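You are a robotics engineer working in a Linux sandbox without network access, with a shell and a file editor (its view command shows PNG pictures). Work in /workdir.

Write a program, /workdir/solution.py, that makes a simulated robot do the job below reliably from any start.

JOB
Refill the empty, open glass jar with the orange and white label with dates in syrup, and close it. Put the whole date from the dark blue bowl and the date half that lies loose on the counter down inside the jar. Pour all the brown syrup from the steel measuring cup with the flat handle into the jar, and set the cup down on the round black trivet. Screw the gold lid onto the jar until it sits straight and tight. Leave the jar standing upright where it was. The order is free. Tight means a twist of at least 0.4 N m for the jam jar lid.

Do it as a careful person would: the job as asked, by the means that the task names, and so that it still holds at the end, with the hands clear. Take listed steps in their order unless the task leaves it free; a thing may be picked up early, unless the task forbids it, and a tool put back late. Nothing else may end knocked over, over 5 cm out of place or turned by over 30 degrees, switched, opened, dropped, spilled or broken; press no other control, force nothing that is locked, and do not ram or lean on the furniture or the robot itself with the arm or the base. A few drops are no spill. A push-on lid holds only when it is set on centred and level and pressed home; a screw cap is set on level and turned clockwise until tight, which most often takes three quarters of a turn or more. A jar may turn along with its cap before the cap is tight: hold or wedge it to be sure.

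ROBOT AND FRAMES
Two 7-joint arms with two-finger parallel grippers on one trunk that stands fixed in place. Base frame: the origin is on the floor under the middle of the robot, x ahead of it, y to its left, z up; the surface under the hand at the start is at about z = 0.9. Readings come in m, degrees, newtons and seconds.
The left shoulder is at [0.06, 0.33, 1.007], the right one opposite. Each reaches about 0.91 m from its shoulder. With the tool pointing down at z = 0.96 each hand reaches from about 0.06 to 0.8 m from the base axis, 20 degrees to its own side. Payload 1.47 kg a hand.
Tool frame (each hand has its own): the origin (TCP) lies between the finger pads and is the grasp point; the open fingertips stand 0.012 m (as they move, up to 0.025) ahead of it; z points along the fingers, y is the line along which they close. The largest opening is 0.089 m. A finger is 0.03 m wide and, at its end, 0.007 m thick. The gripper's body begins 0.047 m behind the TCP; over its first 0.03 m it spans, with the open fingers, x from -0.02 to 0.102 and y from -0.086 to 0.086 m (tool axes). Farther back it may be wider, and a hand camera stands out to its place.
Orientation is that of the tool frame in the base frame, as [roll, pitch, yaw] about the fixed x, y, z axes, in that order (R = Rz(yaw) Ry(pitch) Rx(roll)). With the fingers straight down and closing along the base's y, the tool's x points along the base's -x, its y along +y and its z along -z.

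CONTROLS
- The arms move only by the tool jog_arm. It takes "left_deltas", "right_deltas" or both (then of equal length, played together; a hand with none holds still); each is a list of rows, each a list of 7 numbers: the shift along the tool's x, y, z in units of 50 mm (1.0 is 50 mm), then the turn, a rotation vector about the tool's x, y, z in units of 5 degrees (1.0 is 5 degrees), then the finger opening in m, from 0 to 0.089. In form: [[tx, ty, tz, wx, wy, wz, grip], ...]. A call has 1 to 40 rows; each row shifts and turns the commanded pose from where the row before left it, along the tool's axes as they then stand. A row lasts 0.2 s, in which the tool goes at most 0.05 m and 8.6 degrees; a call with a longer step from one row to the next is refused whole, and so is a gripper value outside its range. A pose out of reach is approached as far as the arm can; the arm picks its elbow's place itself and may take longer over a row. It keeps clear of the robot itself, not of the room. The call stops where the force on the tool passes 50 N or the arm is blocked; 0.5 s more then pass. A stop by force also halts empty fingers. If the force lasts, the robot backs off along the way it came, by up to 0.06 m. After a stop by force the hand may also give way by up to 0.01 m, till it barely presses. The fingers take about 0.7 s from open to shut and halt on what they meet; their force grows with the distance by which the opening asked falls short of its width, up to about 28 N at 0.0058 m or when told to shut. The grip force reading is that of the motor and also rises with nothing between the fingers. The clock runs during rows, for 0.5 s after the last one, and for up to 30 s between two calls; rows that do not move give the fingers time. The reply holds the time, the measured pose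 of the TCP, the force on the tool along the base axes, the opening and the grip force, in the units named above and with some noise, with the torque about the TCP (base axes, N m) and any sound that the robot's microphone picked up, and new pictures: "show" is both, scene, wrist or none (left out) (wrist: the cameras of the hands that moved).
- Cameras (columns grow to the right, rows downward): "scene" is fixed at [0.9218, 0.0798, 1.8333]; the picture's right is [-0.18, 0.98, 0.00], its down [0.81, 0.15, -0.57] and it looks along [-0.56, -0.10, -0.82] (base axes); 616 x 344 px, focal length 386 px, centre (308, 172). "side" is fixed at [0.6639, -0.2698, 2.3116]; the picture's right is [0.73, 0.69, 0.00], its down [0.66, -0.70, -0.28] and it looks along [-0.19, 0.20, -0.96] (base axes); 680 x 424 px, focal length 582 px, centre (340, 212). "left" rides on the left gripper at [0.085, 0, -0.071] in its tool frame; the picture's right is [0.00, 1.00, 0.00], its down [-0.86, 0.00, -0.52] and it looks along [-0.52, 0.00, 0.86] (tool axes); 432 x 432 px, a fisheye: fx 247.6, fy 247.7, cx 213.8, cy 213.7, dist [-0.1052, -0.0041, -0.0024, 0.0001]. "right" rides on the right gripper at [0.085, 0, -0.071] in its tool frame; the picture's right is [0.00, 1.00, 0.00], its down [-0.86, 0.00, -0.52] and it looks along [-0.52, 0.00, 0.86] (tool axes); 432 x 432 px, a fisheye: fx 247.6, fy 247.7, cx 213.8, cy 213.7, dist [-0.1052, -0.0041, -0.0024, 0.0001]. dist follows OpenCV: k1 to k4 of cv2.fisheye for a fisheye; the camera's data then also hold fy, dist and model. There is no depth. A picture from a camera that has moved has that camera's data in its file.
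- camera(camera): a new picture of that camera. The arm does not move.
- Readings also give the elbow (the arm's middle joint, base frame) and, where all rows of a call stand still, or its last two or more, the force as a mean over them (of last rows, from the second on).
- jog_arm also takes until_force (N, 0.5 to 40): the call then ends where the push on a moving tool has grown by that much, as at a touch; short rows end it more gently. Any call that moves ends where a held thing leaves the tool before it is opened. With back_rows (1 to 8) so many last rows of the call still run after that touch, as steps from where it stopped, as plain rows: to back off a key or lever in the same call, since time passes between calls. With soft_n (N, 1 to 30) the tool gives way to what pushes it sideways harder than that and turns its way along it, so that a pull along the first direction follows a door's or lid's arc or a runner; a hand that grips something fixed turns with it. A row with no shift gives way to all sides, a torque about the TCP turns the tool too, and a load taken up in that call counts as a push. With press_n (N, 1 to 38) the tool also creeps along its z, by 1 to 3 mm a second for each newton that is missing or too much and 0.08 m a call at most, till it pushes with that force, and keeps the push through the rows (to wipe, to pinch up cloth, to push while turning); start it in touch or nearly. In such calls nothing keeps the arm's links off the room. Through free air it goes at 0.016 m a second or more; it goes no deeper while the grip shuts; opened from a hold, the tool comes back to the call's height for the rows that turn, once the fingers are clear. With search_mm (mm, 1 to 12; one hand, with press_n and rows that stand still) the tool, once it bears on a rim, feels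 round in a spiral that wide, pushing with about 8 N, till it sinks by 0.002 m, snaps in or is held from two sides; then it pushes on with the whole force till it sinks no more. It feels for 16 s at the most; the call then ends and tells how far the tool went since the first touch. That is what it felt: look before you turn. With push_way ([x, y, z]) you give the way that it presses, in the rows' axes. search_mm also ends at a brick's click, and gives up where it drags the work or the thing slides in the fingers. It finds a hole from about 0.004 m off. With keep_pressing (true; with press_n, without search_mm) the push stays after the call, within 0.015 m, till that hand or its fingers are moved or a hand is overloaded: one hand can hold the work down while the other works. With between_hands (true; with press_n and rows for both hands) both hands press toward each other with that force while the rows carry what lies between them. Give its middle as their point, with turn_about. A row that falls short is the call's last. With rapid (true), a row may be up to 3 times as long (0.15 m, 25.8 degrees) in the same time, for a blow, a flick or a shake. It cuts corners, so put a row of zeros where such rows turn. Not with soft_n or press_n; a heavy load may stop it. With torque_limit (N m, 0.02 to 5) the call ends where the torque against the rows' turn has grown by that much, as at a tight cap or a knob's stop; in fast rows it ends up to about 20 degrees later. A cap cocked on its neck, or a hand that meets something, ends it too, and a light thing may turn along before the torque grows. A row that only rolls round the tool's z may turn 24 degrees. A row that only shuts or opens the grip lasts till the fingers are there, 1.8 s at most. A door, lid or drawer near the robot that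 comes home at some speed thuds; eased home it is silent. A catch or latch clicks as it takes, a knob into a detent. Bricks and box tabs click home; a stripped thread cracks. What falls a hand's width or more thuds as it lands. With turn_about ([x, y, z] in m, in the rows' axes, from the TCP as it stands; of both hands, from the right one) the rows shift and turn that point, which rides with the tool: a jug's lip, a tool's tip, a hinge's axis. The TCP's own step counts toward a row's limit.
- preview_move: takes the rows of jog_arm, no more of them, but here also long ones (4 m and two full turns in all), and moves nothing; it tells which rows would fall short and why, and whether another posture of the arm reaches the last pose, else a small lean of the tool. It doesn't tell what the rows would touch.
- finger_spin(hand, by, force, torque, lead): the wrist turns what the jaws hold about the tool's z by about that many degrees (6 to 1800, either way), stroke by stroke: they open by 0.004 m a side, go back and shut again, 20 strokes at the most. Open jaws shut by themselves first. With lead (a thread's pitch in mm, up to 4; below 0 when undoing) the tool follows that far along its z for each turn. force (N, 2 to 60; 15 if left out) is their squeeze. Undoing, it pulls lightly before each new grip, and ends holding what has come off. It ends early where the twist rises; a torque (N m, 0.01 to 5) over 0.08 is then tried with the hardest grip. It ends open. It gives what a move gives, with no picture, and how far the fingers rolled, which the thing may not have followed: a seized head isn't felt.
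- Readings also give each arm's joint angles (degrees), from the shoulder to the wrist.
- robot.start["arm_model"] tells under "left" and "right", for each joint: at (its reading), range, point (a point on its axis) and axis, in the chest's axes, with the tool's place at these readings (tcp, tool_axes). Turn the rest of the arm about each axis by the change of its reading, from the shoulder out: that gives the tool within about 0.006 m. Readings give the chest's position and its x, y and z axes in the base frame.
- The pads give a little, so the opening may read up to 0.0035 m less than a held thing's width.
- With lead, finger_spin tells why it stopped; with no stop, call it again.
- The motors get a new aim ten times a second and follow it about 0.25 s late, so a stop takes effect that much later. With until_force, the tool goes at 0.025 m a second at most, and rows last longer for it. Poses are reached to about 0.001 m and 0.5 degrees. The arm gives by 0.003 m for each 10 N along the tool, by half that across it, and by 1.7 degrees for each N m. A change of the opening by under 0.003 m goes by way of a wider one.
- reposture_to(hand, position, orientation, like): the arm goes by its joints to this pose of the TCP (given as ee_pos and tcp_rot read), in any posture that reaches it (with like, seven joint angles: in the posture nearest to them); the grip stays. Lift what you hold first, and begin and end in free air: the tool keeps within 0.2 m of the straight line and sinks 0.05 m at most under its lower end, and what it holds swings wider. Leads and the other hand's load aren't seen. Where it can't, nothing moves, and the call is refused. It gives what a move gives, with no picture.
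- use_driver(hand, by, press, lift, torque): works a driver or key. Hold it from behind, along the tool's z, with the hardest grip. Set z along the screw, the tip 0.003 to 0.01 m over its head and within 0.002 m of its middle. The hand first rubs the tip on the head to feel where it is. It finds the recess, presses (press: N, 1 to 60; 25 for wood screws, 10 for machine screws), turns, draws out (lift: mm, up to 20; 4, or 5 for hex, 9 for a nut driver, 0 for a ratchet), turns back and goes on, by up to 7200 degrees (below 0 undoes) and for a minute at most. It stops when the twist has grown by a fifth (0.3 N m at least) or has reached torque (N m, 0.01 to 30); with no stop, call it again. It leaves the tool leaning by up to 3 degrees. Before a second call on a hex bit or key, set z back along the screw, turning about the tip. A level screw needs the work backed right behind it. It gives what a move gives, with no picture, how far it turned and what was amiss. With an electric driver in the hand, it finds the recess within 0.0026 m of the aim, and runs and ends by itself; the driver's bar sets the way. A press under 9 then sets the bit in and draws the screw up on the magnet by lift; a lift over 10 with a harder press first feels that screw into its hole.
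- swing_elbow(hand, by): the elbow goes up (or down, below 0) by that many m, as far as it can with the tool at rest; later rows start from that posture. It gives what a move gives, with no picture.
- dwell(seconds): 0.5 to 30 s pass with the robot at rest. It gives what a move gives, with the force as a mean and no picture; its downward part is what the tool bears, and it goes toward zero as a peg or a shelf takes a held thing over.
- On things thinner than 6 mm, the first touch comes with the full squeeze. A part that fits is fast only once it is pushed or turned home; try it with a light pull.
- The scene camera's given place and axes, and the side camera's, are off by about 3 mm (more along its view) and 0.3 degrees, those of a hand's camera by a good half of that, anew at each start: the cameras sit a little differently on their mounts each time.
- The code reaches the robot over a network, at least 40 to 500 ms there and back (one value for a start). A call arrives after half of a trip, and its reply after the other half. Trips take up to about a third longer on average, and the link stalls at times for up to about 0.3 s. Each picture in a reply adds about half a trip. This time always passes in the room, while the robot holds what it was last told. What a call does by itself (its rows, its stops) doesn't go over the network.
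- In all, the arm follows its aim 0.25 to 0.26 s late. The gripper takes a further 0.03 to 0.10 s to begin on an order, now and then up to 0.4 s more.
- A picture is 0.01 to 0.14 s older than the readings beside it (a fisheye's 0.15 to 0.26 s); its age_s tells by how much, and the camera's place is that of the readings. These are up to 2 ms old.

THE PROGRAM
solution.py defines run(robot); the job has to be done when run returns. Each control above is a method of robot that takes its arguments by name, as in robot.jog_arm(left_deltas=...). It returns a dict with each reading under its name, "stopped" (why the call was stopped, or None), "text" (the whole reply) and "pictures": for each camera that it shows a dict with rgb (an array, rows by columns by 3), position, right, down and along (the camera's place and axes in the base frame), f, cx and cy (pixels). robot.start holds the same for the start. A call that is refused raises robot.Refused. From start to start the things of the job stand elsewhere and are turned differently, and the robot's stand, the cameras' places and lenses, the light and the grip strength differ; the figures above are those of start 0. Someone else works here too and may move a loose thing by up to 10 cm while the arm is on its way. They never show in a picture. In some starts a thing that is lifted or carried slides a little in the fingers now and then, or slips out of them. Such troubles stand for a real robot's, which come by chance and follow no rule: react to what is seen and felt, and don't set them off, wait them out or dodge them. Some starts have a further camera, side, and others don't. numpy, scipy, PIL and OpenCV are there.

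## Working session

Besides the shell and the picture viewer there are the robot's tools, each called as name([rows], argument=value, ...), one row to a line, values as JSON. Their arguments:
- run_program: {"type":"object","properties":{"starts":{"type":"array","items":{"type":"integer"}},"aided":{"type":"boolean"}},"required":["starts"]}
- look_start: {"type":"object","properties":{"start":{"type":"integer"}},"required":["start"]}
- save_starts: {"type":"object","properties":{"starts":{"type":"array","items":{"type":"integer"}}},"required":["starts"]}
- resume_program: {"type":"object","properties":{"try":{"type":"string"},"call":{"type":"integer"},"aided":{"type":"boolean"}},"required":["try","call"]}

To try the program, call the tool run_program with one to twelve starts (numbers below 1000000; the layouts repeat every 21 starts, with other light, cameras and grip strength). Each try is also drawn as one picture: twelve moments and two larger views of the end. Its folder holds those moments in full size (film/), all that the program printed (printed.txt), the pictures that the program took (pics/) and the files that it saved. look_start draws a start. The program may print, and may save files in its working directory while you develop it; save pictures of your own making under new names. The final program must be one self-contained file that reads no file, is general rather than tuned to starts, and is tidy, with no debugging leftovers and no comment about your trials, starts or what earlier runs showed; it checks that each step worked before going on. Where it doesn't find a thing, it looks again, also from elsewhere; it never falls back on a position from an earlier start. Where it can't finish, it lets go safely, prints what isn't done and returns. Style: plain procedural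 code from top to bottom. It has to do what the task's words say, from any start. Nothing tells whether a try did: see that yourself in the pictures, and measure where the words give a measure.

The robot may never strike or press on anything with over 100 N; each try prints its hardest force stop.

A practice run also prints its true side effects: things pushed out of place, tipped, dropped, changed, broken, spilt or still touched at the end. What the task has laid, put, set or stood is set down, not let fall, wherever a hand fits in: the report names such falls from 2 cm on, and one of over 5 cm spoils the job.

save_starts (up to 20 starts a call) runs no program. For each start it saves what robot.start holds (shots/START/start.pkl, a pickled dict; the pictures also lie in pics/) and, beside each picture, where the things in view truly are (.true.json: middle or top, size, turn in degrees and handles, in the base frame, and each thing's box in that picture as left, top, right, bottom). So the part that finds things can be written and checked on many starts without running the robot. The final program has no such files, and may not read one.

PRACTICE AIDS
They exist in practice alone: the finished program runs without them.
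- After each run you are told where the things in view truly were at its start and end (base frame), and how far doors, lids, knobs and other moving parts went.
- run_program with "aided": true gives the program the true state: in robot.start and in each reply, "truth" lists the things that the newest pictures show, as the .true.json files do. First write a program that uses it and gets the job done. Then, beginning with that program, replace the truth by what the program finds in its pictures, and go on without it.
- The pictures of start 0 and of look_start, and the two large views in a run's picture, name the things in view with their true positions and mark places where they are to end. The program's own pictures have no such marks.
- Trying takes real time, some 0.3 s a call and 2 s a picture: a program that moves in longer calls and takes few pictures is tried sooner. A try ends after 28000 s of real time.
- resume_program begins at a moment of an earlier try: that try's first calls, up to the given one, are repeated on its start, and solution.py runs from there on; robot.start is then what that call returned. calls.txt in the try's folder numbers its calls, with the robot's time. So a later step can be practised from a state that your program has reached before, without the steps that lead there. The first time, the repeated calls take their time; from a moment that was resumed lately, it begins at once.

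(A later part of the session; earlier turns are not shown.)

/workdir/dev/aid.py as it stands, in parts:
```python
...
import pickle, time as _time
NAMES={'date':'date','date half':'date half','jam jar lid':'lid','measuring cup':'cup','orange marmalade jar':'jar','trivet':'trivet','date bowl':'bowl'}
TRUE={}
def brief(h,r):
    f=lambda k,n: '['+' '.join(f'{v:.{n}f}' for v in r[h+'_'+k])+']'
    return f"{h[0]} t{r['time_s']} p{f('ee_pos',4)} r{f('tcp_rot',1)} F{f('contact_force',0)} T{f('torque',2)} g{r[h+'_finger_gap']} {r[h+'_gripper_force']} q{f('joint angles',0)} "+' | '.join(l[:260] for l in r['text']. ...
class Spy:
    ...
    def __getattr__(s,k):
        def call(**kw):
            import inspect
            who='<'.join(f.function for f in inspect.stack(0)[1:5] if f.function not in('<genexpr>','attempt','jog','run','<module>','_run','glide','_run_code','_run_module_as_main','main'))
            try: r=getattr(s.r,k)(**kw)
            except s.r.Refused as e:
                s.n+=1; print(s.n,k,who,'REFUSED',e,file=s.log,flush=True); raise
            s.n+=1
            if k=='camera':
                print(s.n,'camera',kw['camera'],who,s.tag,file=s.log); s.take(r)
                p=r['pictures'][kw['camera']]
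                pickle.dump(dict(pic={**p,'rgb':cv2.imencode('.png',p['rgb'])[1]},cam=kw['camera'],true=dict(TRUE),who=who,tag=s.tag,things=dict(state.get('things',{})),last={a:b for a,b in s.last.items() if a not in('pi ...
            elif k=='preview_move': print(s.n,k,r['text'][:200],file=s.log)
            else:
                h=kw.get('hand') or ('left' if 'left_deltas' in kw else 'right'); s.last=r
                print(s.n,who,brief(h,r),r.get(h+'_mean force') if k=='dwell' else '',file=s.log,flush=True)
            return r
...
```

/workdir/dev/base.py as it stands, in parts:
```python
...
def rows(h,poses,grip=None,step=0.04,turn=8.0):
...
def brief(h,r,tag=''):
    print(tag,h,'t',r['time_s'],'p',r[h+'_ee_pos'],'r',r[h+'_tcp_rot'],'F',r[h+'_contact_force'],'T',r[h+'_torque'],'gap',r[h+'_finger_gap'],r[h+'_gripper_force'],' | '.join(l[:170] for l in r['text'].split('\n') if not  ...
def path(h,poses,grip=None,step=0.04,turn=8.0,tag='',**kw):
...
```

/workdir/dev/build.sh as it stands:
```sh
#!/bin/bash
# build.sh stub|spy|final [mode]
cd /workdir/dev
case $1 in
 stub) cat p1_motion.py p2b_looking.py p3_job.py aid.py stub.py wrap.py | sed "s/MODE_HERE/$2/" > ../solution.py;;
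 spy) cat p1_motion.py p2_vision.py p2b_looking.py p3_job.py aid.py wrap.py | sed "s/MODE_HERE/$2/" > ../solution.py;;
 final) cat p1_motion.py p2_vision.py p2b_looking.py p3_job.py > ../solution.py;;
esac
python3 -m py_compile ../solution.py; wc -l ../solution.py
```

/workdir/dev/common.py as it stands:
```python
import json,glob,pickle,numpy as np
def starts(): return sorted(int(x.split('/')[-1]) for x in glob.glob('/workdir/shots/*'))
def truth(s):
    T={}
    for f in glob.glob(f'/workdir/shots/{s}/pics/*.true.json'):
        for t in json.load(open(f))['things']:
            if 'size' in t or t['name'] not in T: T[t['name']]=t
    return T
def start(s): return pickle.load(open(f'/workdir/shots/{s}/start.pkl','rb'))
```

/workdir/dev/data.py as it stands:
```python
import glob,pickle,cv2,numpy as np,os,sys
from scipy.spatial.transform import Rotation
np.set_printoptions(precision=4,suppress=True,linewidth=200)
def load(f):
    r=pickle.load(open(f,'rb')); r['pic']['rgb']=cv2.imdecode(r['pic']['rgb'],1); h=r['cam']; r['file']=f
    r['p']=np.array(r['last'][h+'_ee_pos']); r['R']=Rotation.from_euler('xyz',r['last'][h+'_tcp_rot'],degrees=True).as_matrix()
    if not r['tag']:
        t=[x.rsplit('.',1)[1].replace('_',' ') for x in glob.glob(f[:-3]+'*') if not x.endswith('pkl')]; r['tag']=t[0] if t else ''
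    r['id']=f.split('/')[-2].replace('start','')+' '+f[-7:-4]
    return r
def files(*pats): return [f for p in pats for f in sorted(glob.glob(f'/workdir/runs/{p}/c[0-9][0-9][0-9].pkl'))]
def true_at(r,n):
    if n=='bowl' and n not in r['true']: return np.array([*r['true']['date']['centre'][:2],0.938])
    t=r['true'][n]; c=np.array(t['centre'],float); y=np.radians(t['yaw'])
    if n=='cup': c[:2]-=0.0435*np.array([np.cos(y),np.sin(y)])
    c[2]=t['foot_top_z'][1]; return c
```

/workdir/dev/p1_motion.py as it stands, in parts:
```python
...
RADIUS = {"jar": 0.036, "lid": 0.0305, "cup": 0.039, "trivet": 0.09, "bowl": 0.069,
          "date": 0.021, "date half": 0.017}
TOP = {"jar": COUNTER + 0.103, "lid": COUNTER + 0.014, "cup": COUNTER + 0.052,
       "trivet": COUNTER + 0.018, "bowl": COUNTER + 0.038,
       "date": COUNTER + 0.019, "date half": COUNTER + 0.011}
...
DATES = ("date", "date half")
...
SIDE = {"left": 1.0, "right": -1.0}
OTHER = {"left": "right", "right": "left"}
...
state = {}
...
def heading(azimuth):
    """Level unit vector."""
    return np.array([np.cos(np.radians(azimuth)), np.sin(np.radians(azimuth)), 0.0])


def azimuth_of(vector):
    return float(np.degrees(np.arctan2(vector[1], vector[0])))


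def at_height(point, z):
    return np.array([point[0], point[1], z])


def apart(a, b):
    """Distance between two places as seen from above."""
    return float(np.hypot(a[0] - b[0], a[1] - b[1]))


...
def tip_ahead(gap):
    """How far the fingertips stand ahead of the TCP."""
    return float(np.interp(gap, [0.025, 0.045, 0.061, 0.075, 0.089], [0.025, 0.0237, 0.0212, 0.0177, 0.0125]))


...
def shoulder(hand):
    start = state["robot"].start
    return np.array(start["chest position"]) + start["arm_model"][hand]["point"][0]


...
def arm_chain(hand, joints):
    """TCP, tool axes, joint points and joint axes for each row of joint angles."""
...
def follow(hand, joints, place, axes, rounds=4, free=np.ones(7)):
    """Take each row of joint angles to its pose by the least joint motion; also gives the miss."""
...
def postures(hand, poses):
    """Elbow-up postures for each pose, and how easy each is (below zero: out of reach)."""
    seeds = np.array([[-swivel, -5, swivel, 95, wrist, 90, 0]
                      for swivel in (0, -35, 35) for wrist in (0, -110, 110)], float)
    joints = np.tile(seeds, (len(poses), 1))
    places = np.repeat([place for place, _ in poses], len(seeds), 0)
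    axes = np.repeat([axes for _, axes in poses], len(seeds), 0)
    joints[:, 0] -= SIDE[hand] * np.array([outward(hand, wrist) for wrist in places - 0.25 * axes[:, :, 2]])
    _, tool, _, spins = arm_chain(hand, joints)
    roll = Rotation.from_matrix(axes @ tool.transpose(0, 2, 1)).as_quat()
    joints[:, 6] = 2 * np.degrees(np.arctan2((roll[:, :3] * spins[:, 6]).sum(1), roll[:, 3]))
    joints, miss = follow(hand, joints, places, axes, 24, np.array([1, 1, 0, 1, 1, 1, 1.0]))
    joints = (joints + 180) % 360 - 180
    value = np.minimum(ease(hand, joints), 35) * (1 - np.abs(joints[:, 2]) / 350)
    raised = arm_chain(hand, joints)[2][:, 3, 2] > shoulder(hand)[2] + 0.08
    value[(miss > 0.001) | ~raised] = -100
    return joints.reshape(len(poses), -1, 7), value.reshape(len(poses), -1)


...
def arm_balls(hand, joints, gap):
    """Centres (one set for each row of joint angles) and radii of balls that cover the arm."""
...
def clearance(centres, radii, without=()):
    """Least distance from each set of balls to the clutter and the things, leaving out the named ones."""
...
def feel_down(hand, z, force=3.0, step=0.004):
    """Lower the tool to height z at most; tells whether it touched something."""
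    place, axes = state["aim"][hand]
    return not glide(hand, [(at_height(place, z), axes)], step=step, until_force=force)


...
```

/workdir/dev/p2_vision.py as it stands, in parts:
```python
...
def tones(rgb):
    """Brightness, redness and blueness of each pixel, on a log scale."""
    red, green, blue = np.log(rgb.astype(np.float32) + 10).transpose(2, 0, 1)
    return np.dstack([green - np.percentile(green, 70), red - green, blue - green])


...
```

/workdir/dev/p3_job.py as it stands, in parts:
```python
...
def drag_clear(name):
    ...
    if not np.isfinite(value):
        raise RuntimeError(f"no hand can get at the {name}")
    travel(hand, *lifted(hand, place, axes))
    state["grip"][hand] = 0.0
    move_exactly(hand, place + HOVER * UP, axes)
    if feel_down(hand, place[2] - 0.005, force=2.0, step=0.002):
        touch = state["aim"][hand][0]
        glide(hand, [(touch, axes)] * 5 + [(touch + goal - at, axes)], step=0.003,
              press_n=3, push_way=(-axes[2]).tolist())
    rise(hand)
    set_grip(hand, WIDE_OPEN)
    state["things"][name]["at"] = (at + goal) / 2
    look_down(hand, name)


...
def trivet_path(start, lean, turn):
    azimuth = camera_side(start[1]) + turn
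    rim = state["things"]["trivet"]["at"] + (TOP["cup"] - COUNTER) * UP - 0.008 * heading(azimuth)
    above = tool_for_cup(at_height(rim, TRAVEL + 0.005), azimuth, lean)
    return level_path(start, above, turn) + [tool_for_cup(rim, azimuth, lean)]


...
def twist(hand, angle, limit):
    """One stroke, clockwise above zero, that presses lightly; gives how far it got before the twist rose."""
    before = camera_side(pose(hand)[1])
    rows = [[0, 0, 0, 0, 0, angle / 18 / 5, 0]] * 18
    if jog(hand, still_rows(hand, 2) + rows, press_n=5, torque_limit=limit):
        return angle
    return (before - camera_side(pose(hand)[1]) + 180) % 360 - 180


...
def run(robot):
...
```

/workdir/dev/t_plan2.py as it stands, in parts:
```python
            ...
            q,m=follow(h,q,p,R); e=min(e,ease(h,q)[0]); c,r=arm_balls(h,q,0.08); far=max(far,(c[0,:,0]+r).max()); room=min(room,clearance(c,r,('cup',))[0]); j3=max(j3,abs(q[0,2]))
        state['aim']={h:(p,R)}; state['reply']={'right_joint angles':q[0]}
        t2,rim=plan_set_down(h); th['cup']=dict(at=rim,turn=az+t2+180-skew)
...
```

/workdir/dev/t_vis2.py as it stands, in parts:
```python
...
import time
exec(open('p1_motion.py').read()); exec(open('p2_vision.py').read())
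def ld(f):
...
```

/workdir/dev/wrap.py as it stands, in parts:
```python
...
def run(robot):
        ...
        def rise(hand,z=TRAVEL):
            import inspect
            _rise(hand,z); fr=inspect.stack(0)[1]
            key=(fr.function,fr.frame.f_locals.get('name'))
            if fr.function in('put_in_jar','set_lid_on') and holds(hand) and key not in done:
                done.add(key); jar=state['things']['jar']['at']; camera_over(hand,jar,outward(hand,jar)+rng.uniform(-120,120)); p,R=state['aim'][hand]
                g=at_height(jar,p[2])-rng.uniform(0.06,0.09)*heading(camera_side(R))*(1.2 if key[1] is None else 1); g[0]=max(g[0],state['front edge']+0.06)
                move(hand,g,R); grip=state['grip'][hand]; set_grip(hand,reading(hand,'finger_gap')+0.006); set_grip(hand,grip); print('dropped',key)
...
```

```bash
cd /workdir/dev; cat > fake.py <<'E'
# kinematic stand-in for the robot: runs the whole program with true places and random troubles.  fake.py first count troubles
import sys,time,types,io,contextlib,traceback,copy
from common import *
import data
for f in ('p1_motion.py','p2_vision.py','p2b_looking.py','p3_job.py'): exec(compile(open(f).read(),f,'exec'))
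NAMES={'date':'date','date half':'date half','jam jar lid':'lid','measuring cup':'cup','orange marmalade jar':'jar','trivet':'trivet'}
WIDTH={'date':0.025,'date half':0.025,'lid':0.061,'cup':0.078,'jar':0.072}
def world(s):
    T=truth(s); th={}
    for k,n in NAMES.items():
        c=np.array(T[k]['centre'])
        if n=='cup': c=c-0.0435*heading(T[k]['yaw'])
        th[n]=dict(at=at_height(c,TOP[n]+0.006*(n=='date')),turn=T[k]['yaw'])
    th['bowl']=dict(at=at_height(th['date']['at'],TOP['bowl']),turn=0); return th
def base_clutter():
    try: return np.load('clutter.npy')
    except OSError: pass
    rs=[data.load(f) for f in data.files('019_start1')][:6]
    for r in rs: r['pic']['tones']=tones(r['pic']['rgb'])
    state.update(robot=types.SimpleNamespace(start=start(1)),things=world(1))
    P=find_clutter([r['pic'] for r in rs])[1].data-at_height(world(1)['lid']['at'],0); np.save('clutter.npy',P); return P
CL=base_clutter()
class Fake:
    class Refused(Exception): pass
    def __init__(s,k,rng,nt):
        s.start=start(k); s.W=world(k); s.rng=rng; s.cl=KDTree(CL+at_height(s.W['lid']['at'],0)); s.edge=s.W['lid']['at'][0]-0.093
        s.q={h:np.array(s.start[h+'_joint angles'],float) for h in SIDE}; s.cmd={h:s.fk(h) for h in SIDE}; s.gap=dict.fromkeys(SIDE,.089); s.held=dict.fromkeys(SIDE)
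        s.n=0; s.injar=[]; s.syrup=1; s.screw=0; s.tq=0; s.notes=[]; s.start={**s.start,**s.reply()}
        s.when=sorted(rng.integers(20,190,nt)); s.hit=set(); s.poured=0
    def fk(s,h): a=arm_chain(h,s.q[h][None]); return a[0][0],a[1][0]
    def reply(s,stopped=None,text=''):
        r=dict(stopped=stopped,text=text,time_s=s.n)
        for h in SIDE:
            p,R=s.fk(h); r.update({h+'_ee_pos':p,h+'_tcp_rot':Rotation.from_matrix(R).as_euler('xyz',degrees=True),h+'_joint angles':s.q[h],h+'_finger_gap':s.gap[h],h+'_gripper_force':6*bool(s.held[h]),h+'_torque':[0,0,s.tq],h+'_contact_force':[0,0,0]})
        return r
    def floor(s,n,at):
        for c,z,r in (('trivet',.918,.09),('bowl',.906,.069),('jar',.996-min(s.screw,270)*1.1e-5,.01)):
            if c!=n and apart(at,s.W[c]['at'])<r and (c!='jar' or n=='lid'): return z
        return .9
    def spot(s,n,at,lo,hi):
        for _ in range(60):
            g=at+s.rng.uniform(lo,hi)*heading(s.rng.uniform(0,360))
            if g[0]>s.edge+RADIUS[n] and s.cl.query(at_height(g,.9))[0]>RADIUS[n] and all(apart(g,t['at'])>RADIUS[n]+RADIUS[m] for m,t in s.W.items() if m!=n and m not in s.injar and {m,n}!={'bowl','date'}): return g
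    def trouble(s):
        s.n+=1
        if not s.when or s.n<s.when[0]: return
        hs=[h for h in SIDE if s.held[h] and s.held[h][0] not in('jar','cup') and s.fk(h)[0][2]>1.05]
        n=s.held[hs[0]][0] if hs and s.rng.random()<.7 else s.rng.choice(['jar','jar','cup','lid','trivet','date half','bowl'])
        slip=bool(hs) and n==s.held[hs[0]][0]
        if n in s.injar or (not slip and (any(x and x[0]==n for x in s.held.values()) or min(np.linalg.norm(s.fk(h)[0]-s.W[n]['at']) for h in SIDE)<0.08 or s.W[n]['at'][2]>TOP[n]+.002)): return
        if n=='trivet' and apart(s.W['cup']['at'],s.W[n]['at'])<.09: return
        g=s.spot(n,s.W[n]['at'],0 if slip else .03,.1)
        if g is None: return
        s.when.pop(0); d=g-s.W[n]['at']; s.notes.append(f"{s.n}:{'slip' if slip else 'move'} {n} {d[:2].round(2)}")
        for m,t in s.W.items():
            if m!=n and n in('jar','bowl') and apart(t['at'],s.W[n]['at'])<.02 and not any(x and x[0]==m for x in s.held.values()): t['at']=t['at']+d
        s.W[n]['at']=at_height(g,TOP[n])
        if slip: s.held[hs[0]]=None; s.gap[hs[0]]=state['grip'][hs[0]]; s.W[n]['turn']=s.rng.uniform(0,180)
    def after(s,h):
        p,R=s.fk(h); x=s.held[h]
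        if x and x[0]!='jar' and not (x[0]=='lid' and s.screw>0):
            s.W[x[0]]=dict(at=p+R@x[1],turn=azimuth_of(R@x[2]))
            if x[0]=='cup' and (R@x[3])[2]<-.25 and s.syrup:
                s.syrup=0; s.poured=apart(s.W['cup']['at'],s.W['jar']['at'])<.03
        c,r=arm_balls(h,s.q[h][None],s.gap[h]); keep=state['things'],state['clutter']; state['things'],state['clutter']=s.W,s.cl
        near=[n for n,t in s.W.items() if apart(t['at'],p)<.025 or n in s.injar]
        if clearance(c,r,near)[0]<-0.003: s.hit.add(f"{s.n}:{traceback.extract_stack()[-6].name}")
        state['things'],state['clutter']=keep
        c2,r2=arm_balls(OTHER[h],s.q[OTHER[h]][None],s.gap[OTHER[h]])
        if (np.linalg.norm(c[0][:,None]-c2[0],axis=2)-r[:,None]-r2).min()<0: s.hit.add(f'{s.n}:arms')
    def touching(s,h):
        p,R=s.fk(h); x=s.held[h]; tip=p+tip_ahead(s.gap[h])*R[:,2]; low=tip[2]-.015*abs(R[2,0])-(s.gap[h]/2+.005)*abs(R[2,1])
        if x and x[0] in('cup','lid'): return s.W[x[0]]['at'][2]-(TOP[x[0]]-.9)<s.floor(x[0],s.W[x[0]]['at'])
        return low<s.floor('',tip) or (s.gap[h]<.012 and any(apart(tip,t['at'])<RADIUS[n] and low<t['at'][2] for n,t in s.W.items() if n!='bowl'))
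    def fingers(s,h,g):
        p,R=s.fk(h); x=s.held[h]
        if x and g>WIDTH[x[0]]:
            n=x[0]; t=s.W[n]; s.held[h]=None
            if n in DATES and apart(t['at'],s.W['jar']['at'])<.012: s.injar.append(n)
            elif n!='jar':
                z=s.floor(n,t['at'])+TOP[n]-.9
                if t['at'][2]-z>.02: s.notes.append(f'{s.n}:FELL {n}')
                t['at'][2]=z
        if not s.held[h]:
            for n,w in WIDTH.items():
                t=s.W[n]; dz=p[2]-t['at'][2]
                if n not in s.injar and g<w<=s.gap[h]+1e-6 and apart(p+(.02*(n in DATES))*R[:,2],t['at'])<.012 and (dz<-.03 if n=='jar' else -.01<dz<.022):
                    s.held[h]=(n,R.T@(t['at']-p),R.T@heading(t['turn']),R[2].copy())
        s.gap[h]=WIDTH[s.held[h][0]] if s.held[h] else g
    def jog_arm(s,**kw):
        s.trouble(); h='left' if 'left_deltas' in kw else 'right'; rows=np.array(kw[h+'_deltas'])
        assert len(rows)<=40 and np.linalg.norm(rows[:,:3],axis=1).max()<=1 and np.linalg.norm(rows[:,3:6],axis=1).max()<=1.72
        p0=s.fk(h)[0]; dragged=[n for n in ('lid',)+DATES if 'push_way' in kw and apart(p0,s.W[n]['at'])<.03]
        for row in rows:
            for _ in range(k:=3 if 'until_force' in kw else 1):
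                p,R=s.cmd[h]; s.cmd[h]=(p+R@row[:3]*.05/k,R@Rotation.from_rotvec(np.radians(row[3:6]*5/k)).as_matrix())
                q,m=follow(h,s.q[h][None],*s.cmd[h],3); lo,hi=np.array(s.start['arm_model'][h]['range']).T
                if m[0]>.003 or (q<lo).any() or (q>hi).any(): s.cmd[h]=s.fk(h); s.notes.append(f'{s.n}:reach'); return s.reply(None,'out of reach')
                s.q[h]=q[0]; s.after(h)
                if 'until_force' in kw and s.touching(h): s.cmd[h]=s.fk(h); return s.reply('touch')
            s.fingers(h,row[6]); s.tq=0
            if s.held[h] and s.held[h][0]=='lid' and s.held[OTHER[h]] and row[5]:
                s.screw+=5*row[5]; s.tq=max(0,s.screw-245)*.024; s.W['lid']['at'][2]=s.floor('lid',s.W['lid']['at'])+.014
                if s.tq>kw.get('torque_limit',9): return s.reply('torque')
        for n in dragged: s.W[n]['at']=s.W[n]['at']+at_height(s.fk(h)[0]-p0,0)
        return s.reply()
    def reposture_to(s,hand,position,orientation,like):
        s.trouble()
        for q in np.linspace(s.q[hand],like,5)[1:]: s.q[hand]=q; s.after(hand)
        s.cmd[hand]=s.fk(hand); return s.reply()
    def dwell(s,seconds): return s.reply()
    def camera(s,camera): s.trouble(); return dict(pictures={camera:dict(rgb=np.ones((2,2,3)))})
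def find_near(p,n):
    t=F.W[n]; o=state['things'][n]['at']
    return dict(at=at_height(t['at'],o[2]),turn=t['turn']) if apart(t['at'],o)<.06 and abs(t['at'][2]-o[2])<.02 and n not in F.injar else None
def find_anywhere(p,n,top=None):
    t=F.W[n]
    return copy.deepcopy(t) if n not in F.injar and (n!='lid' or bool(top)==(t['at'][2]>1)) else None
def find_clutter(p): return F.edge,F.cl
def jar_contents(p): return .1+.35*len(F.injar)
def syrup_share(p,r): return .4*F.syrup
S=starts()
for i in range(int(sys.argv[1]),int(sys.argv[1])+int(sys.argv[2])):
    k=S[i%len(S)]; state['robot']=types.SimpleNamespace(start=start(k)); F=Fake(k,np.random.default_rng(i),int(sys.argv[3])); o=io.StringIO(); t0=time.time()
    with contextlib.redirect_stdout(o):
        try: run(F)
        except Exception: print('CRASH',traceback.format_exc()[-500:])
    ok=len(F.injar)==2 and F.poured and F.screw>260 and apart(F.W['cup']['at'],F.W['trivet']['at'])<.05 and not F.hit and 'FELL' not in str(F.notes)
    print('ok ' if ok else 'BAD',i,k,f'{time.time()-t0:.0f}s',F.notes,sorted(F.hit)[:4] or '',[l for l in o.getvalue().split('\n') if l and not l.startswith('The ')],flush=True)
E
export OMP_NUM_THREADS=1 OPENBLAS_NUM_THREADS=1; (python3 fake.py 0 10 0 > f0.txt 2>&1 & python3 fake.py 10 9 0 > f1.txt 2>&1; wait); cat f0.txt f1.txt | cut -c1-400
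```

```text
BAD 0 0 13s []  ["At 144 s: the lid does not sit level on the jar's neck.", 'At 187 s: the lid is not in the fingers.', 'At 230 s: the lid is not in the fingers.', 'At 273 s: the lid is not in the fingers.', 'At 316 s: the lid is not in the fingers.', 'Not done: screwing the lid on.']
BAD 1 1 15s [] ['101:pour_syrup', '103:pour_syrup'] ["At 144 s: the lid does not sit level on the jar's neck.", "At 206 s: the lid does not sit level on the jar's neck.", "At 268 s: the lid does not sit level on the jar's neck.", "At 330 s: the lid does not sit level on the jar's neck.", "At 392 s: the lid does not sit level on the jar's neck.", 'Not done: screwing the lid on.']
BAD 2 2 13s []  ["At 145 s: the lid does not sit level on the jar's neck.", 'At 187 s: the lid is not in the fingers.', 'At 229 s: the lid is not in the fingers.', 'At 271 s: the lid is not in the fingers.', 'At 313 s: the lid is not in the fingers.', 'Not done: screwing the lid on.']
BAD 3 3 13s []  ["At 144 s: the lid does not sit level on the jar's neck.", 'At 187 s: the lid is not in the fingers.', 'At 230 s: the lid is not in the fingers.', 'At 273 s: the lid is not in the fingers.', 'At 316 s: the lid is not in the fingers.', 'Not done: screwing the lid on.']
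BAD 4 4 12s []  ["At 144 s: the lid does not sit level on the jar's neck.", 'At 187 s: the lid is not in the fingers.', 'At 230 s: the lid is not in the fingers.', 'At 273 s: the lid is not in the fingers.', 'At 316 s: the lid is not in the fingers.', 'Not done: screwing the lid on.']
BAD 5 5 14s []  ["At 145 s: the lid does not sit level on the jar's neck.", 'At 188 s: the lid is not in the fingers.', 'At 231 s: the lid is not in the fingers.', 'At 274 s: the lid is not in the fingers.', 'At 317 s: the lid is not in the fingers.', 'Not done: screwing the lid on.']
BAD 6 6 15s []  ["At 144 s: the lid does not sit level on the jar's neck.", "At 206 s: the lid does not sit level on the jar's neck.", "At 268 s: the lid does not sit level on the jar's neck.", "At 330 s: the lid does not sit level on the jar's neck.", "At 392 s: the lid does not sit level on the jar's neck.", 'Not done: screwing the lid on.']
BAD 7 7 13s []  ["At 145 s: the lid does not sit level on the jar's neck.", 'At 187 s: the lid is not in the fingers.', 'At 229 s: the lid is not in the fingers.', 'At 271 s: the lid is not in the fingers.', 'At 313 s: the lid is not in the fingers.', 'Not done: screwing the lid on.']
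BAD 8 8 13s []  ["At 145 s: the lid does not sit level on the jar's neck.", 'At 187 s: the lid is not in the fingers.', 'At 229 s: the lid is not in the fingers.', 'At 271 s: the lid is not in the fingers.', 'At 313 s: the lid is not in the fingers.', 'Not done: screwing the lid on.']
BAD 9 9 14s []  ["At 145 s: the lid does not sit level on the jar's neck.", "At 206 s: the lid does not sit level on the jar's neck.", "At 267 s: the lid does not sit level on the jar's neck.", "At 328 s: the lid does not sit level on the jar's neck.", "At 389 s: the lid does not sit level on the jar's neck.", 'Not done: screwing the lid on.']
BAD 10 10 15s []  ["At 145 s: the lid does not sit level on the jar's neck.", "At 207 s: the lid does not sit level on the jar's neck.", "At 269 s: the lid does not sit level on the jar's neck.", "At 331 s: the lid does not sit level on the jar's neck.", "At 393 s: the lid does not sit level on the jar's neck.", 'Not done: screwing the lid on.']
BAD 11 11 18s []  ['At 106 s: the right arm finds no way to the trivet.', "At 183 s: the lid does not sit level on the jar's neck.", "At 245 s: the lid does not sit level on the jar's neck.", "At 307 s: the lid does not sit level on the jar's neck.", "At 369 s: the lid does not sit level on the jar's neck.", "At 431 s: the lid does not sit level on the jar's neck.", 'Not done: screwing the lid on.
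BAD 12 13 12s []  ["At 145 s: the lid does not sit level on the jar's neck.", 'At 187 s: the lid is not in the fingers.', 'At 229 s: the lid is not in the fingers.', 'At 271 s: the lid is not in the fingers.', 'At 313 s: the lid is not in the fingers.', 'Not done: screwing the lid on.']
BAD 13 14 15s []  ["At 145 s: the lid does not sit level on the jar's neck.", "At 207 s: the lid does not sit level on the jar's neck.", "At 269 s: the lid does not sit level on the jar's neck.", "At 331 s: the lid does not sit level on the jar's neck.", "At 393 s: the lid does not sit level on the jar's neck.", 'Not done: screwing the lid on.']
BAD 14 15 12s []  ["At 144 s: the lid does not sit level on the jar's neck.", 'At 187 s: the lid is not in the fingers.', 'At 230 s: the lid is not in the fingers.', 'At 273 s: the lid is not in the fingers.', 'At 316 s: the lid is not in the fingers.', 'Not done: screwing the lid on.']
BAD 15 16 14s []  ["At 145 s: the lid does not sit level on the jar's neck.", 'At 188 s: the lid is not in the fingers.', 'At 231 s: the lid is not in the fingers.', 'At 274 s: the lid is not in the fingers.', 'At 317 s: the lid is not in the fingers.', 'Not done: screwing the lid on.']
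BAD 16 17 13s []  ["At 145 s: the lid does not sit level on the jar's neck.", 'At 187 s: the lid is not in the fingers.', 'At 229 s: the lid is not in the fingers.', 'At 271 s: the lid is not in the fingers.', 'At 313 s: the lid is not in the fingers.', 'Not done: screwing the lid on.']
BAD 17 18 15s []  ["At 146 s: the lid does not sit level on the jar's neck.", "At 207 s: the lid does not sit level on the jar's neck.", "At 268 s: the lid does not sit level on the jar's neck.", "At 329 s: the lid does not sit level on the jar's neck.", "At 390 s: the lid does not sit level on the jar's neck.", 'Not done: screwing the lid on.']
BAD 18 19 14s []  ["At 145 s: the lid does not sit level on the jar's neck.", "At 207 s: the lid does not sit level on the jar's neck.", "At 269 s: the lid does not sit level on the jar's neck.", "At 331 s: the lid does not sit level on the jar's neck.", "At 393 s: the lid does not sit level on the jar's neck.", 'Not done: screwing the lid on.']
```

```bash
cd /workdir/dev; sed -i "s/<.012: s.injar.append(n)/<.012: s.injar.append(n); t['at'][2]=.92/" fake.py; export OMP_NUM_THREADS=1 OPENBLAS_NUM_THREADS=1; (python3 fake.py 0 10 0 > f0.txt 2>&1 & python3 fake.py 10 9 0 > f1.txt 2>&1; wait); cat f0.txt f1.txt | grep -v '^ok.*\[\]  \[\]' | cut -c1-300
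```

```text
BAD 1 1 11s [] ['101:pour_syrup', '103:pour_syrup'] []
ok  11 11 14s []  ['At 106 s: the right arm finds no way to the trivet.']
```

```bash
cd /workdir/dev; cat > t_f1.py <<'E'
import sys; K=int(sys.argv[1]); sys.argv=['',0,0,0]
exec(open('fake.py').read())
_p=plan_cup_grip
def plan_cup_grip(h,o):
    r=_p(h,o); print('plan',h,o.__name__,np.round(r[0],1),r[1:4],r[4].round() if len(r)>1 else '',{n:(t['at'][:2].round(2).tolist(),round(t['turn'])) for n,t in state['things'].items() if n in('cup','jar','trivet')}); return r
plan_cup_grip.__name__='x'
_a=Fake.after
def after(s,h):
    n0=len(s.hit); _a(s,h)
    if len(s.hit)>n0:
        c,r=arm_balls(h,s.q[h][None],s.gap[h]); d=[clearance(c[:,i:i+1],r[i:i+1],('cup',))[0] for i in range(len(r))]; i=np.argmin(d); print(s.n,i,c[0,i],r[i],d[i],s.fk(h)[0],s.W['cup'])
Fake.after=after
state['robot']=types.SimpleNamespace(start=start(K)); F=Fake(K,np.random.default_rng(0),0); run(F)
E
python3 t_f1.py 1; python3 t_f1.py 11
```

```text
plan right pour_path 44.1 (20, 50, -120) [ 29. -23. -35. 120.   6.  75. -78.] {'trivet': ([0.43, 0.15], 3), 'cup': ([0.46, -0.35], -158), 'jar': ([0.33, -0.02], -32)}
plan right pour_path 44.1 (20, 50, -120) [ 29. -23. -35. 120.   6.  75. -78.] {'trivet': ([0.43, 0.15], 3), 'cup': ([0.46, -0.35], -158), 'jar': ([0.33, -0.02], -32)}
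101 21 [ 0.09   -0.0795  1.2983] 0.075 -0.004901722254422092 [0.2781 0.0324 1.0762] {'at': array([0.2776, 0.0329, 1.0781]), 'turn': 84.04452122244162}
103 21 [ 0.0938 -0.076   1.2989] 0.075 -0.0042953155228222795 [0.2796 0.0337 1.0761] {'at': array([0.2792, 0.0342, 1.078 ]), 'turn': 82.0000617402813}
The lid was turned by 256 degrees and bore a twist of 0.70 N m.
The jar is filled and closed.
plan right pour_path 36.5 (20, 25, -100) [ 35. -32. -35. 125.   2.  80. -84.] {'trivet': ([0.44, 0.32], -59), 'cup': ([0.41, -0.32], -117), 'jar': ([0.38, 0.1], 42)}
plan right pour_path 36.5 (20, 25, -100) [ 35. -32. -35. 125.   2.  80. -84.] {'trivet': ([0.44, 0.32], -59), 'cup': ([0.41, -0.32], -117), 'jar': ([0.38, 0.1], 42)}
At 106 s: the right arm finds no way to the trivet.
plan right trivet_path 47.0 (35, 25, 0) [ -20.  -22.    0.  125.   33.   90. -112.] {'trivet': ([0.44, 0.32], -59), 'cup': ([0.41, -0.32], -117), 'jar': ([0.38, 0.1], 42)}
plan right trivet_path 47.0 (35, 25, 0) [ -20.  -22.    0.  125.   33.   90. -112.] {'trivet': ([0.44, 0.32], -59), 'cup': ([0.41, -0.32], -117), 'jar': ([0.38, 0.1], 42)}
The lid was turned by 256 degrees and bore a twist of 0.70 N m.
The jar is filled and closed.
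```

```bash
cd /workdir/dev; sed -i 's/ \* UP - 0.008 \* heading(azimuth)$/ * UP/' p3_job.py; grep -n 'rim = state' p3_job.py; export OMP_NUM_THREADS=1 OPENBLAS_NUM_THREADS=1; (python3 fake.py 100 30 1 > f0.txt 2>&1 & python3 fake.py 130 30 1 > f1.txt 2>&1; wait); cat f0.txt f1.txt | grep -c '^ok'; cat f0.txt f1.txt | grep -v '^ok' | cut -c1-420;  cat f0.txt f1.txt | grep -o "s: [^'\"]*" | sort | uniq -c | sort -rn
```

```text
206:    rim = state["things"]["trivet"]["at"] + (TOP["cup"] - COUNTER) * UP
52
BAD 112 18 13s ['55:move trivet [0.03 0.01]'] ['114:let_go'] ['At 109 s: the trivet has moved.']
BAD 115 1 13s ['127:move jar [ 0.03 -0.06]'] ['101:pour_syrup', '103:pour_syrup', '127:set_lid_on', '135:let_go'] ['At 129 s: the jar is not where it was.']
BAD 131 18 14s ['99:move trivet [0.04 0.02]'] ['114:let_go'] ['At 109 s: the trivet has moved.']
BAD 134 1 11s ['153:move bowl [-0.06 -0.02]'] ['101:pour_syrup', '103:pour_syrup'] []
BAD 139 6 15s ['97:move trivet [0.04 0.02]']  ['At 108 s: the trivet has moved.', 'At 140 s: no arm finds a way for the cup.', 'At 168 s: no arm finds a way for the cup.', 'At 196 s: no arm finds a way for the cup.', 'At 224 s: no arm finds a way for the cup.', 'Not done: setting the cup on the trivet, screwing the lid on.']
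BAD 144 11 15s ['74:slip date [0.03 0.02]'] ['108:reach_around', '109:put_in_jar', '110:put_in_jar', '111:put_in_jar'] ['At 75 s: the date slipped out.', 'At 147 s: the right arm finds no way to the trivet.']
BAD 153 1 11s ['138:move bowl [0.05 0.04]'] ['101:pour_syrup', '103:pour_syrup'] []
BAD 157 5 13s ['26:move jar [-0.07  0.06]'] ['41:reach_around', '42:reach_around', '43:put_in_jar', '44:put_in_jar'] ['At 49 s: the jar is not where it was.']
     11 s: the trivet has moved.
      8 s: the jar is not where it was.
      4 s: no arm finds a way for the cup.
      3 s: the right arm finds no way to the trivet.
      3 s: the lid is not where it was.
      3 s: the jar has moved.
      2 s: the date slipped out.
      1 s: the lid is not on the jar.
      1 s: the lid did not meet the jar.
      1 s: the date is not where it was.
      1 s: the date half slipped out.
      1 s: the cup is not where it was.
```

```bash
cd /workdir/dev; sed -i "s/state\['front edge'\]+0.06/state['front edge']+0.12/" wrap.py; ./build.sh spy drop
```

```text
1278 ../solution.py
```

run_program(starts=[13,14,11,15], aided=true)

```text
start 13: the program ran to its end; ended at 724 s after 416 calls; force stops 0; side effects: none; picture: runs/024_start13/film.png
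truly, at the start (base frame, m): date middle [0.693, -0.058, 0.916], turned -90.0 degrees; orange marmalade jar middle [0.466, -0.157, 0.951], turned 54.0 degrees; date half middle [0.459, 0.284, 0.906], turned -134.0 degrees; measuring cup middle [0.427, -0.308, 0.926], turned -39.0 degrees; trivet middle [0.369, 0.133, 0.909], turned -81.0 degrees; jam jar lid middle [0.34, -0.1, 0.907], turned -90.0 degrees; pressure key middle [0.709, -0.336, 1.053], slid to -0.0 (shut 0.0, open 0.002)
truly, at the end (base frame, m): date middle [0.452, -0.148, 0.913], turned -119.0 degrees; orange marmalade jar middle [0.468, -0.158, 0.951], turned 54.0 degrees; date half middle [0.482, -0.169, 0.909], turned -122.0 degrees; measuring cup middle [0.413, 0.124, 0.944], turned -9.0 degrees; trivet middle [0.369, 0.133, 0.909], turned -81.0 degrees; spatula middle [0.35, 0.559, 0.904], turned -90.0 degrees; apple middle [0.575, 0.585, 0.933], turned 10.0 degrees; apple middle [0.6, 0.49, 0.933], turned -40.0 degrees; jam jar lid middle [0.468, -0.158, 1.0], turned -172.0 degrees
truly, parts that move: pressure key slides from 0 (shut) to 2 (open) mm: -0 at the start, -0 to -0 on the way, -0 at the end; steam key slides from 0 (shut) to 2 (open) mm: -0 at the start, -0 to -0 on the way, -0 at the end; minutes dial turns from 0 (shut) to 270 (open) degrees: 0 at the start, 0 to 0 on the way, 0 at the end; stop key slides from 0 (shut) to 2 (open) mm: -0 at the start, -0 to -0 on the way, -0 at the end; simmer key slides from 0 (shut) to 2 (open) mm: -0 at the start, -0 to -0 on the way, -0 at the end; warm key slides from 0 (shut) to 2 (open) mm: -0 at the start, -0 to -0 on the way, -0 at the end; start key slides from 0 (shut) to 2 (open) mm: -0 at the start, -0 to -0 on the way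, -0 at the end
dropped ('put_in_jar', 'date half')
At 92 s: the date half slipped out.
dropped ('put_in_jar', 'date')
At 205 s: the date slipped out.
At 322 s: no hand can get at the date.
dropped ('set_lid_on', None)
At 520 s: the lid is not in the fingers.
The lid was turned by 250 degrees and bore a twist of 0.61 N m.
The jar is filled and closed.

start 14: the program ran to its end; ended at 641 s after 362 calls; force stops 0; side effects: none; picture: runs/024_start14/film.png
truly, at the start (base frame, m): date middle [0.743, -0.108, 0.916], turned -90.0 degrees; orange marmalade jar middle [0.526, 0.0, 0.951], turned -64.0 degrees; date half middle [0.336, -0.061, 0.906], turned 107.0 degrees; measuring cup middle [0.378, -0.334, 0.926], turned -148.0 degrees; trivet middle [0.516, 0.212, 0.909], turned 172.0 degrees; jam jar lid middle [0.39, -0.15, 0.907], turned -90.0 degrees
truly, at the end (base frame, m): date middle [0.543, 0.003, 0.913], turned 93.0 degrees; orange marmalade jar middle [0.527, -0.001, 0.951], turned -65.0 degrees; date half middle [0.513, -0.005, 0.91], turned 60.0 degrees; measuring cup middle [0.475, 0.21, 0.944], turned -179.0 degrees; trivet middle [0.516, 0.212, 0.909], turned 172.0 degrees; spatula middle [0.4, 0.509, 0.904], turned -90.0 degrees; apple middle [0.625, 0.535, 0.933], turned 10.0 degrees; apple middle [0.65, 0.44, 0.933], turned -40.0 degrees
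truly, parts that move: pressure key slides from 0 (shut) to 2 (open) mm: -0 at the start, -0 to -0 on the way, -0 at the end; steam key slides from 0 (shut) to 2 (open) mm: -0 at the start, -0 to -0 on the way, -0 at the end; stop key slides from 0 (shut) to 2 (open) mm: -0 at the start, -0 to -0 on the way, -0 at the end; simmer key slides from 0 (shut) to 2 (open) mm: -0 at the start, -0 to -0 on the way, -0 at the end; minutes dial turns from 0 (shut) to 270 (open) degrees: 0 at the start, 0 to 0 on the way, 0 at the end; warm key slides from 0 (shut) to 2 (open) mm: -0 at the start, -0 to -0 on the way, -0 at the end; start key slides from 0 (shut) to 2 (open) mm: -0 at the start, -0 to -0 on the way, -0 at the end; pantry cupboard door turns from 0 (shut) to 108 (open) degrees: 0 at the start, 0 to 0 on the way, 0 at the end
dropped ('put_in_jar', 'date half')
At 95 s: the date half slipped out.
dropped ('put_in_jar', 'date')
At 215 s: the date slipped out.
dropped ('set_lid_on', None)
At 412 s: the lid is not in the fingers.
The lid was turned by 251 degrees and bore a twist of 0.68 N m.
The jar is filled and closed.

start 11: the program ran to its end; ended at 869 s after 508 calls; force stops 0; side effects: measuring cup tipped; picture: runs/024_start11/film.png
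truly, at the start (base frame, m): date middle [0.693, -0.008, 0.916], turned -90.0 degrees; orange marmalade jar middle [0.375, 0.1, 0.951], turned 42.0 degrees; date half middle [0.504, 0.027, 0.906], turned 156.0 degrees; measuring cup middle [0.387, -0.356, 0.926], turned -117.0 degrees; trivet middle [0.44, 0.316, 0.909], turned -59.0 degrees; jam jar lid middle [0.34, -0.05, 0.907], turned -90.0 degrees
truly, at the end (base frame, m): date middle [0.381, 0.113, 0.921], turned -174.0 degrees; orange marmalade jar middle [0.375, 0.1, 0.951], turned 42.0 degrees; date half middle [0.378, 0.088, 0.922], turned 23.0 degrees; measuring cup middle [0.343, -0.306, 0.927], turned -99.0 degrees; trivet middle [0.44, 0.316, 0.909], turned -59.0 degrees; spatula middle [0.35, 0.609, 0.904], turned -90.0 degrees; apple middle [0.6, 0.54, 0.933], turned -40.0 degrees; apple middle [0.575, 0.635, 0.933], turned 10.0 degrees; dial middle [0.6, -0.67, 0.948], turned to 0.0 degrees (shut 0.0, open 355.0)
truly, parts that move: dial turns from 0 (shut) to 355 (open) degrees: 0 at the start, 0 to 0 on the way, 0 at the end; minutes dial turns from 0 (shut) to 270 (open) degrees: 0 at the start, 0 to 0 on the way, 0 at the end; pressure key slides from 0 (shut) to 2 (open) mm: -0 at the start, -0 to -0 on the way, -0 at the end; steam key slides from 0 (shut) to 2 (open) mm: -0 at the start, -0 to -0 on the way, -0 at the end; stop key slides from 0 (shut) to 2 (open) mm: -0 at the start, -0 to -0 on the way, -0 at the end; simmer key slides from 0 (shut) to 2 (open) mm: -0 at the start, -0 to -0 on the way, -0 at the end; warm key slides from 0 (shut) to 2 (open) mm: -0 at the start, -0 to -0 on the way, -0 at the end; start key slides from 0 (shut) to 2 (open) mm: -0 at the start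, -0 to -0 on the way, -0 at the end
dropped ('put_in_jar', 'date half')
At 102 s: the date half slipped out.
At 226 s: the right arm finds no way.
At 360 s: the cup was stopped or lost on its way.
At 473 s: the right arm finds no way to the trivet.
At 585 s: the cup is nowhere to be seen.
At 676 s: the cup is nowhere to be seen.
At 768 s: the cup is nowhere to be seen.
At 860 s: the cup is nowhere to be seen.
Not done: setting the cup on the trivet, screwing the lid on.

start 15: the program ran to its end; ended at 884 s after 473 calls; force stops 0; side effects: none; picture: runs/024_start15/film.png
truly, at the start (base frame, m): date middle [0.693, -0.108, 0.916], turned -90.0 degrees; orange marmalade jar middle [0.335, 0.011, 0.951], turned -97.0 degrees; date half middle [0.479, 0.025, 0.906], turned -69.0 degrees; measuring cup middle [0.485, -0.462, 0.926], turned -34.0 degrees; trivet middle [0.417, 0.214, 0.909], turned -54.0 degrees; jam jar lid middle [0.34, -0.15, 0.907], turned -90.0 degrees
truly, at the end (base frame, m): date middle [0.343, 0.019, 0.912], turned 16.0 degrees; orange marmalade jar middle [0.335, 0.011, 0.951], turned -98.0 degrees; date half middle [0.333, -0.008, 0.91], turned -6.0 degrees; measuring cup middle [0.395, 0.246, 0.944], turned 129.0 degrees; trivet middle [0.417, 0.214, 0.909], turned -54.0 degrees; spatula middle [0.35, 0.509, 0.904], turned -90.0 degrees; apple middle [0.575, 0.535, 0.933], turned 10.0 degrees; apple middle [0.6, 0.44, 0.933], turned -40.0 degrees; pressure key middle [0.709, -0.386, 1.053], slid to -0.0 (shut 0.0, open 0.002); steam key middle [0.709, -0.386, 1.032], slid to -0.0 (shut 0.0, open 0.002)
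truly, parts that move: pressure key slides from 0 (shut) to 2 (open) mm: -0 at the start, -0 to -0 on the way, -0 at the end; minutes dial turns from 0 (shut) to 270 (open) degrees: 0 at the start, 0 to 0 on the way, 0 at the end; steam key slides from 0 (shut) to 2 (open) mm: -0 at the start, -0 to -0 on the way, -0 at the end; stop key slides from 0 (shut) to 2 (open) mm: -0 at the start, -0 to -0 on the way, -0 at the end; simmer key slides from 0 (shut) to 2 (open) mm: -0 at the start, -0 to -0 on the way, -0 at the end; top left drawer unit drawer slides from 0 (shut) to 475 (open) mm: 0 at the start, 0 to 0 on the way, 0 at the end; warm key slides from 0 (shut) to 2 (open) mm: -0 at the start, -0 to -0 on the way, -0 at the end; dial turns from 0 (shut) to 355 (open) degrees: 0 at the start, 0 to 0 on the way, 0 at the end
dropped ('put_in_jar', 'date half')
At 98 s: the date half slipped out.
At 227 s: no hand can get at the date half.
dropped ('put_in_jar', 'date')
At 350 s: the date slipped out.
At 472 s: the cup was stopped or lost on its way.
dropped ('set_lid_on', None)
At 631 s: the lid is not in the fingers.
The lid was turned by 251 degrees and bore a twist of 0.64 N m.
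The jar is filled and closed.
```

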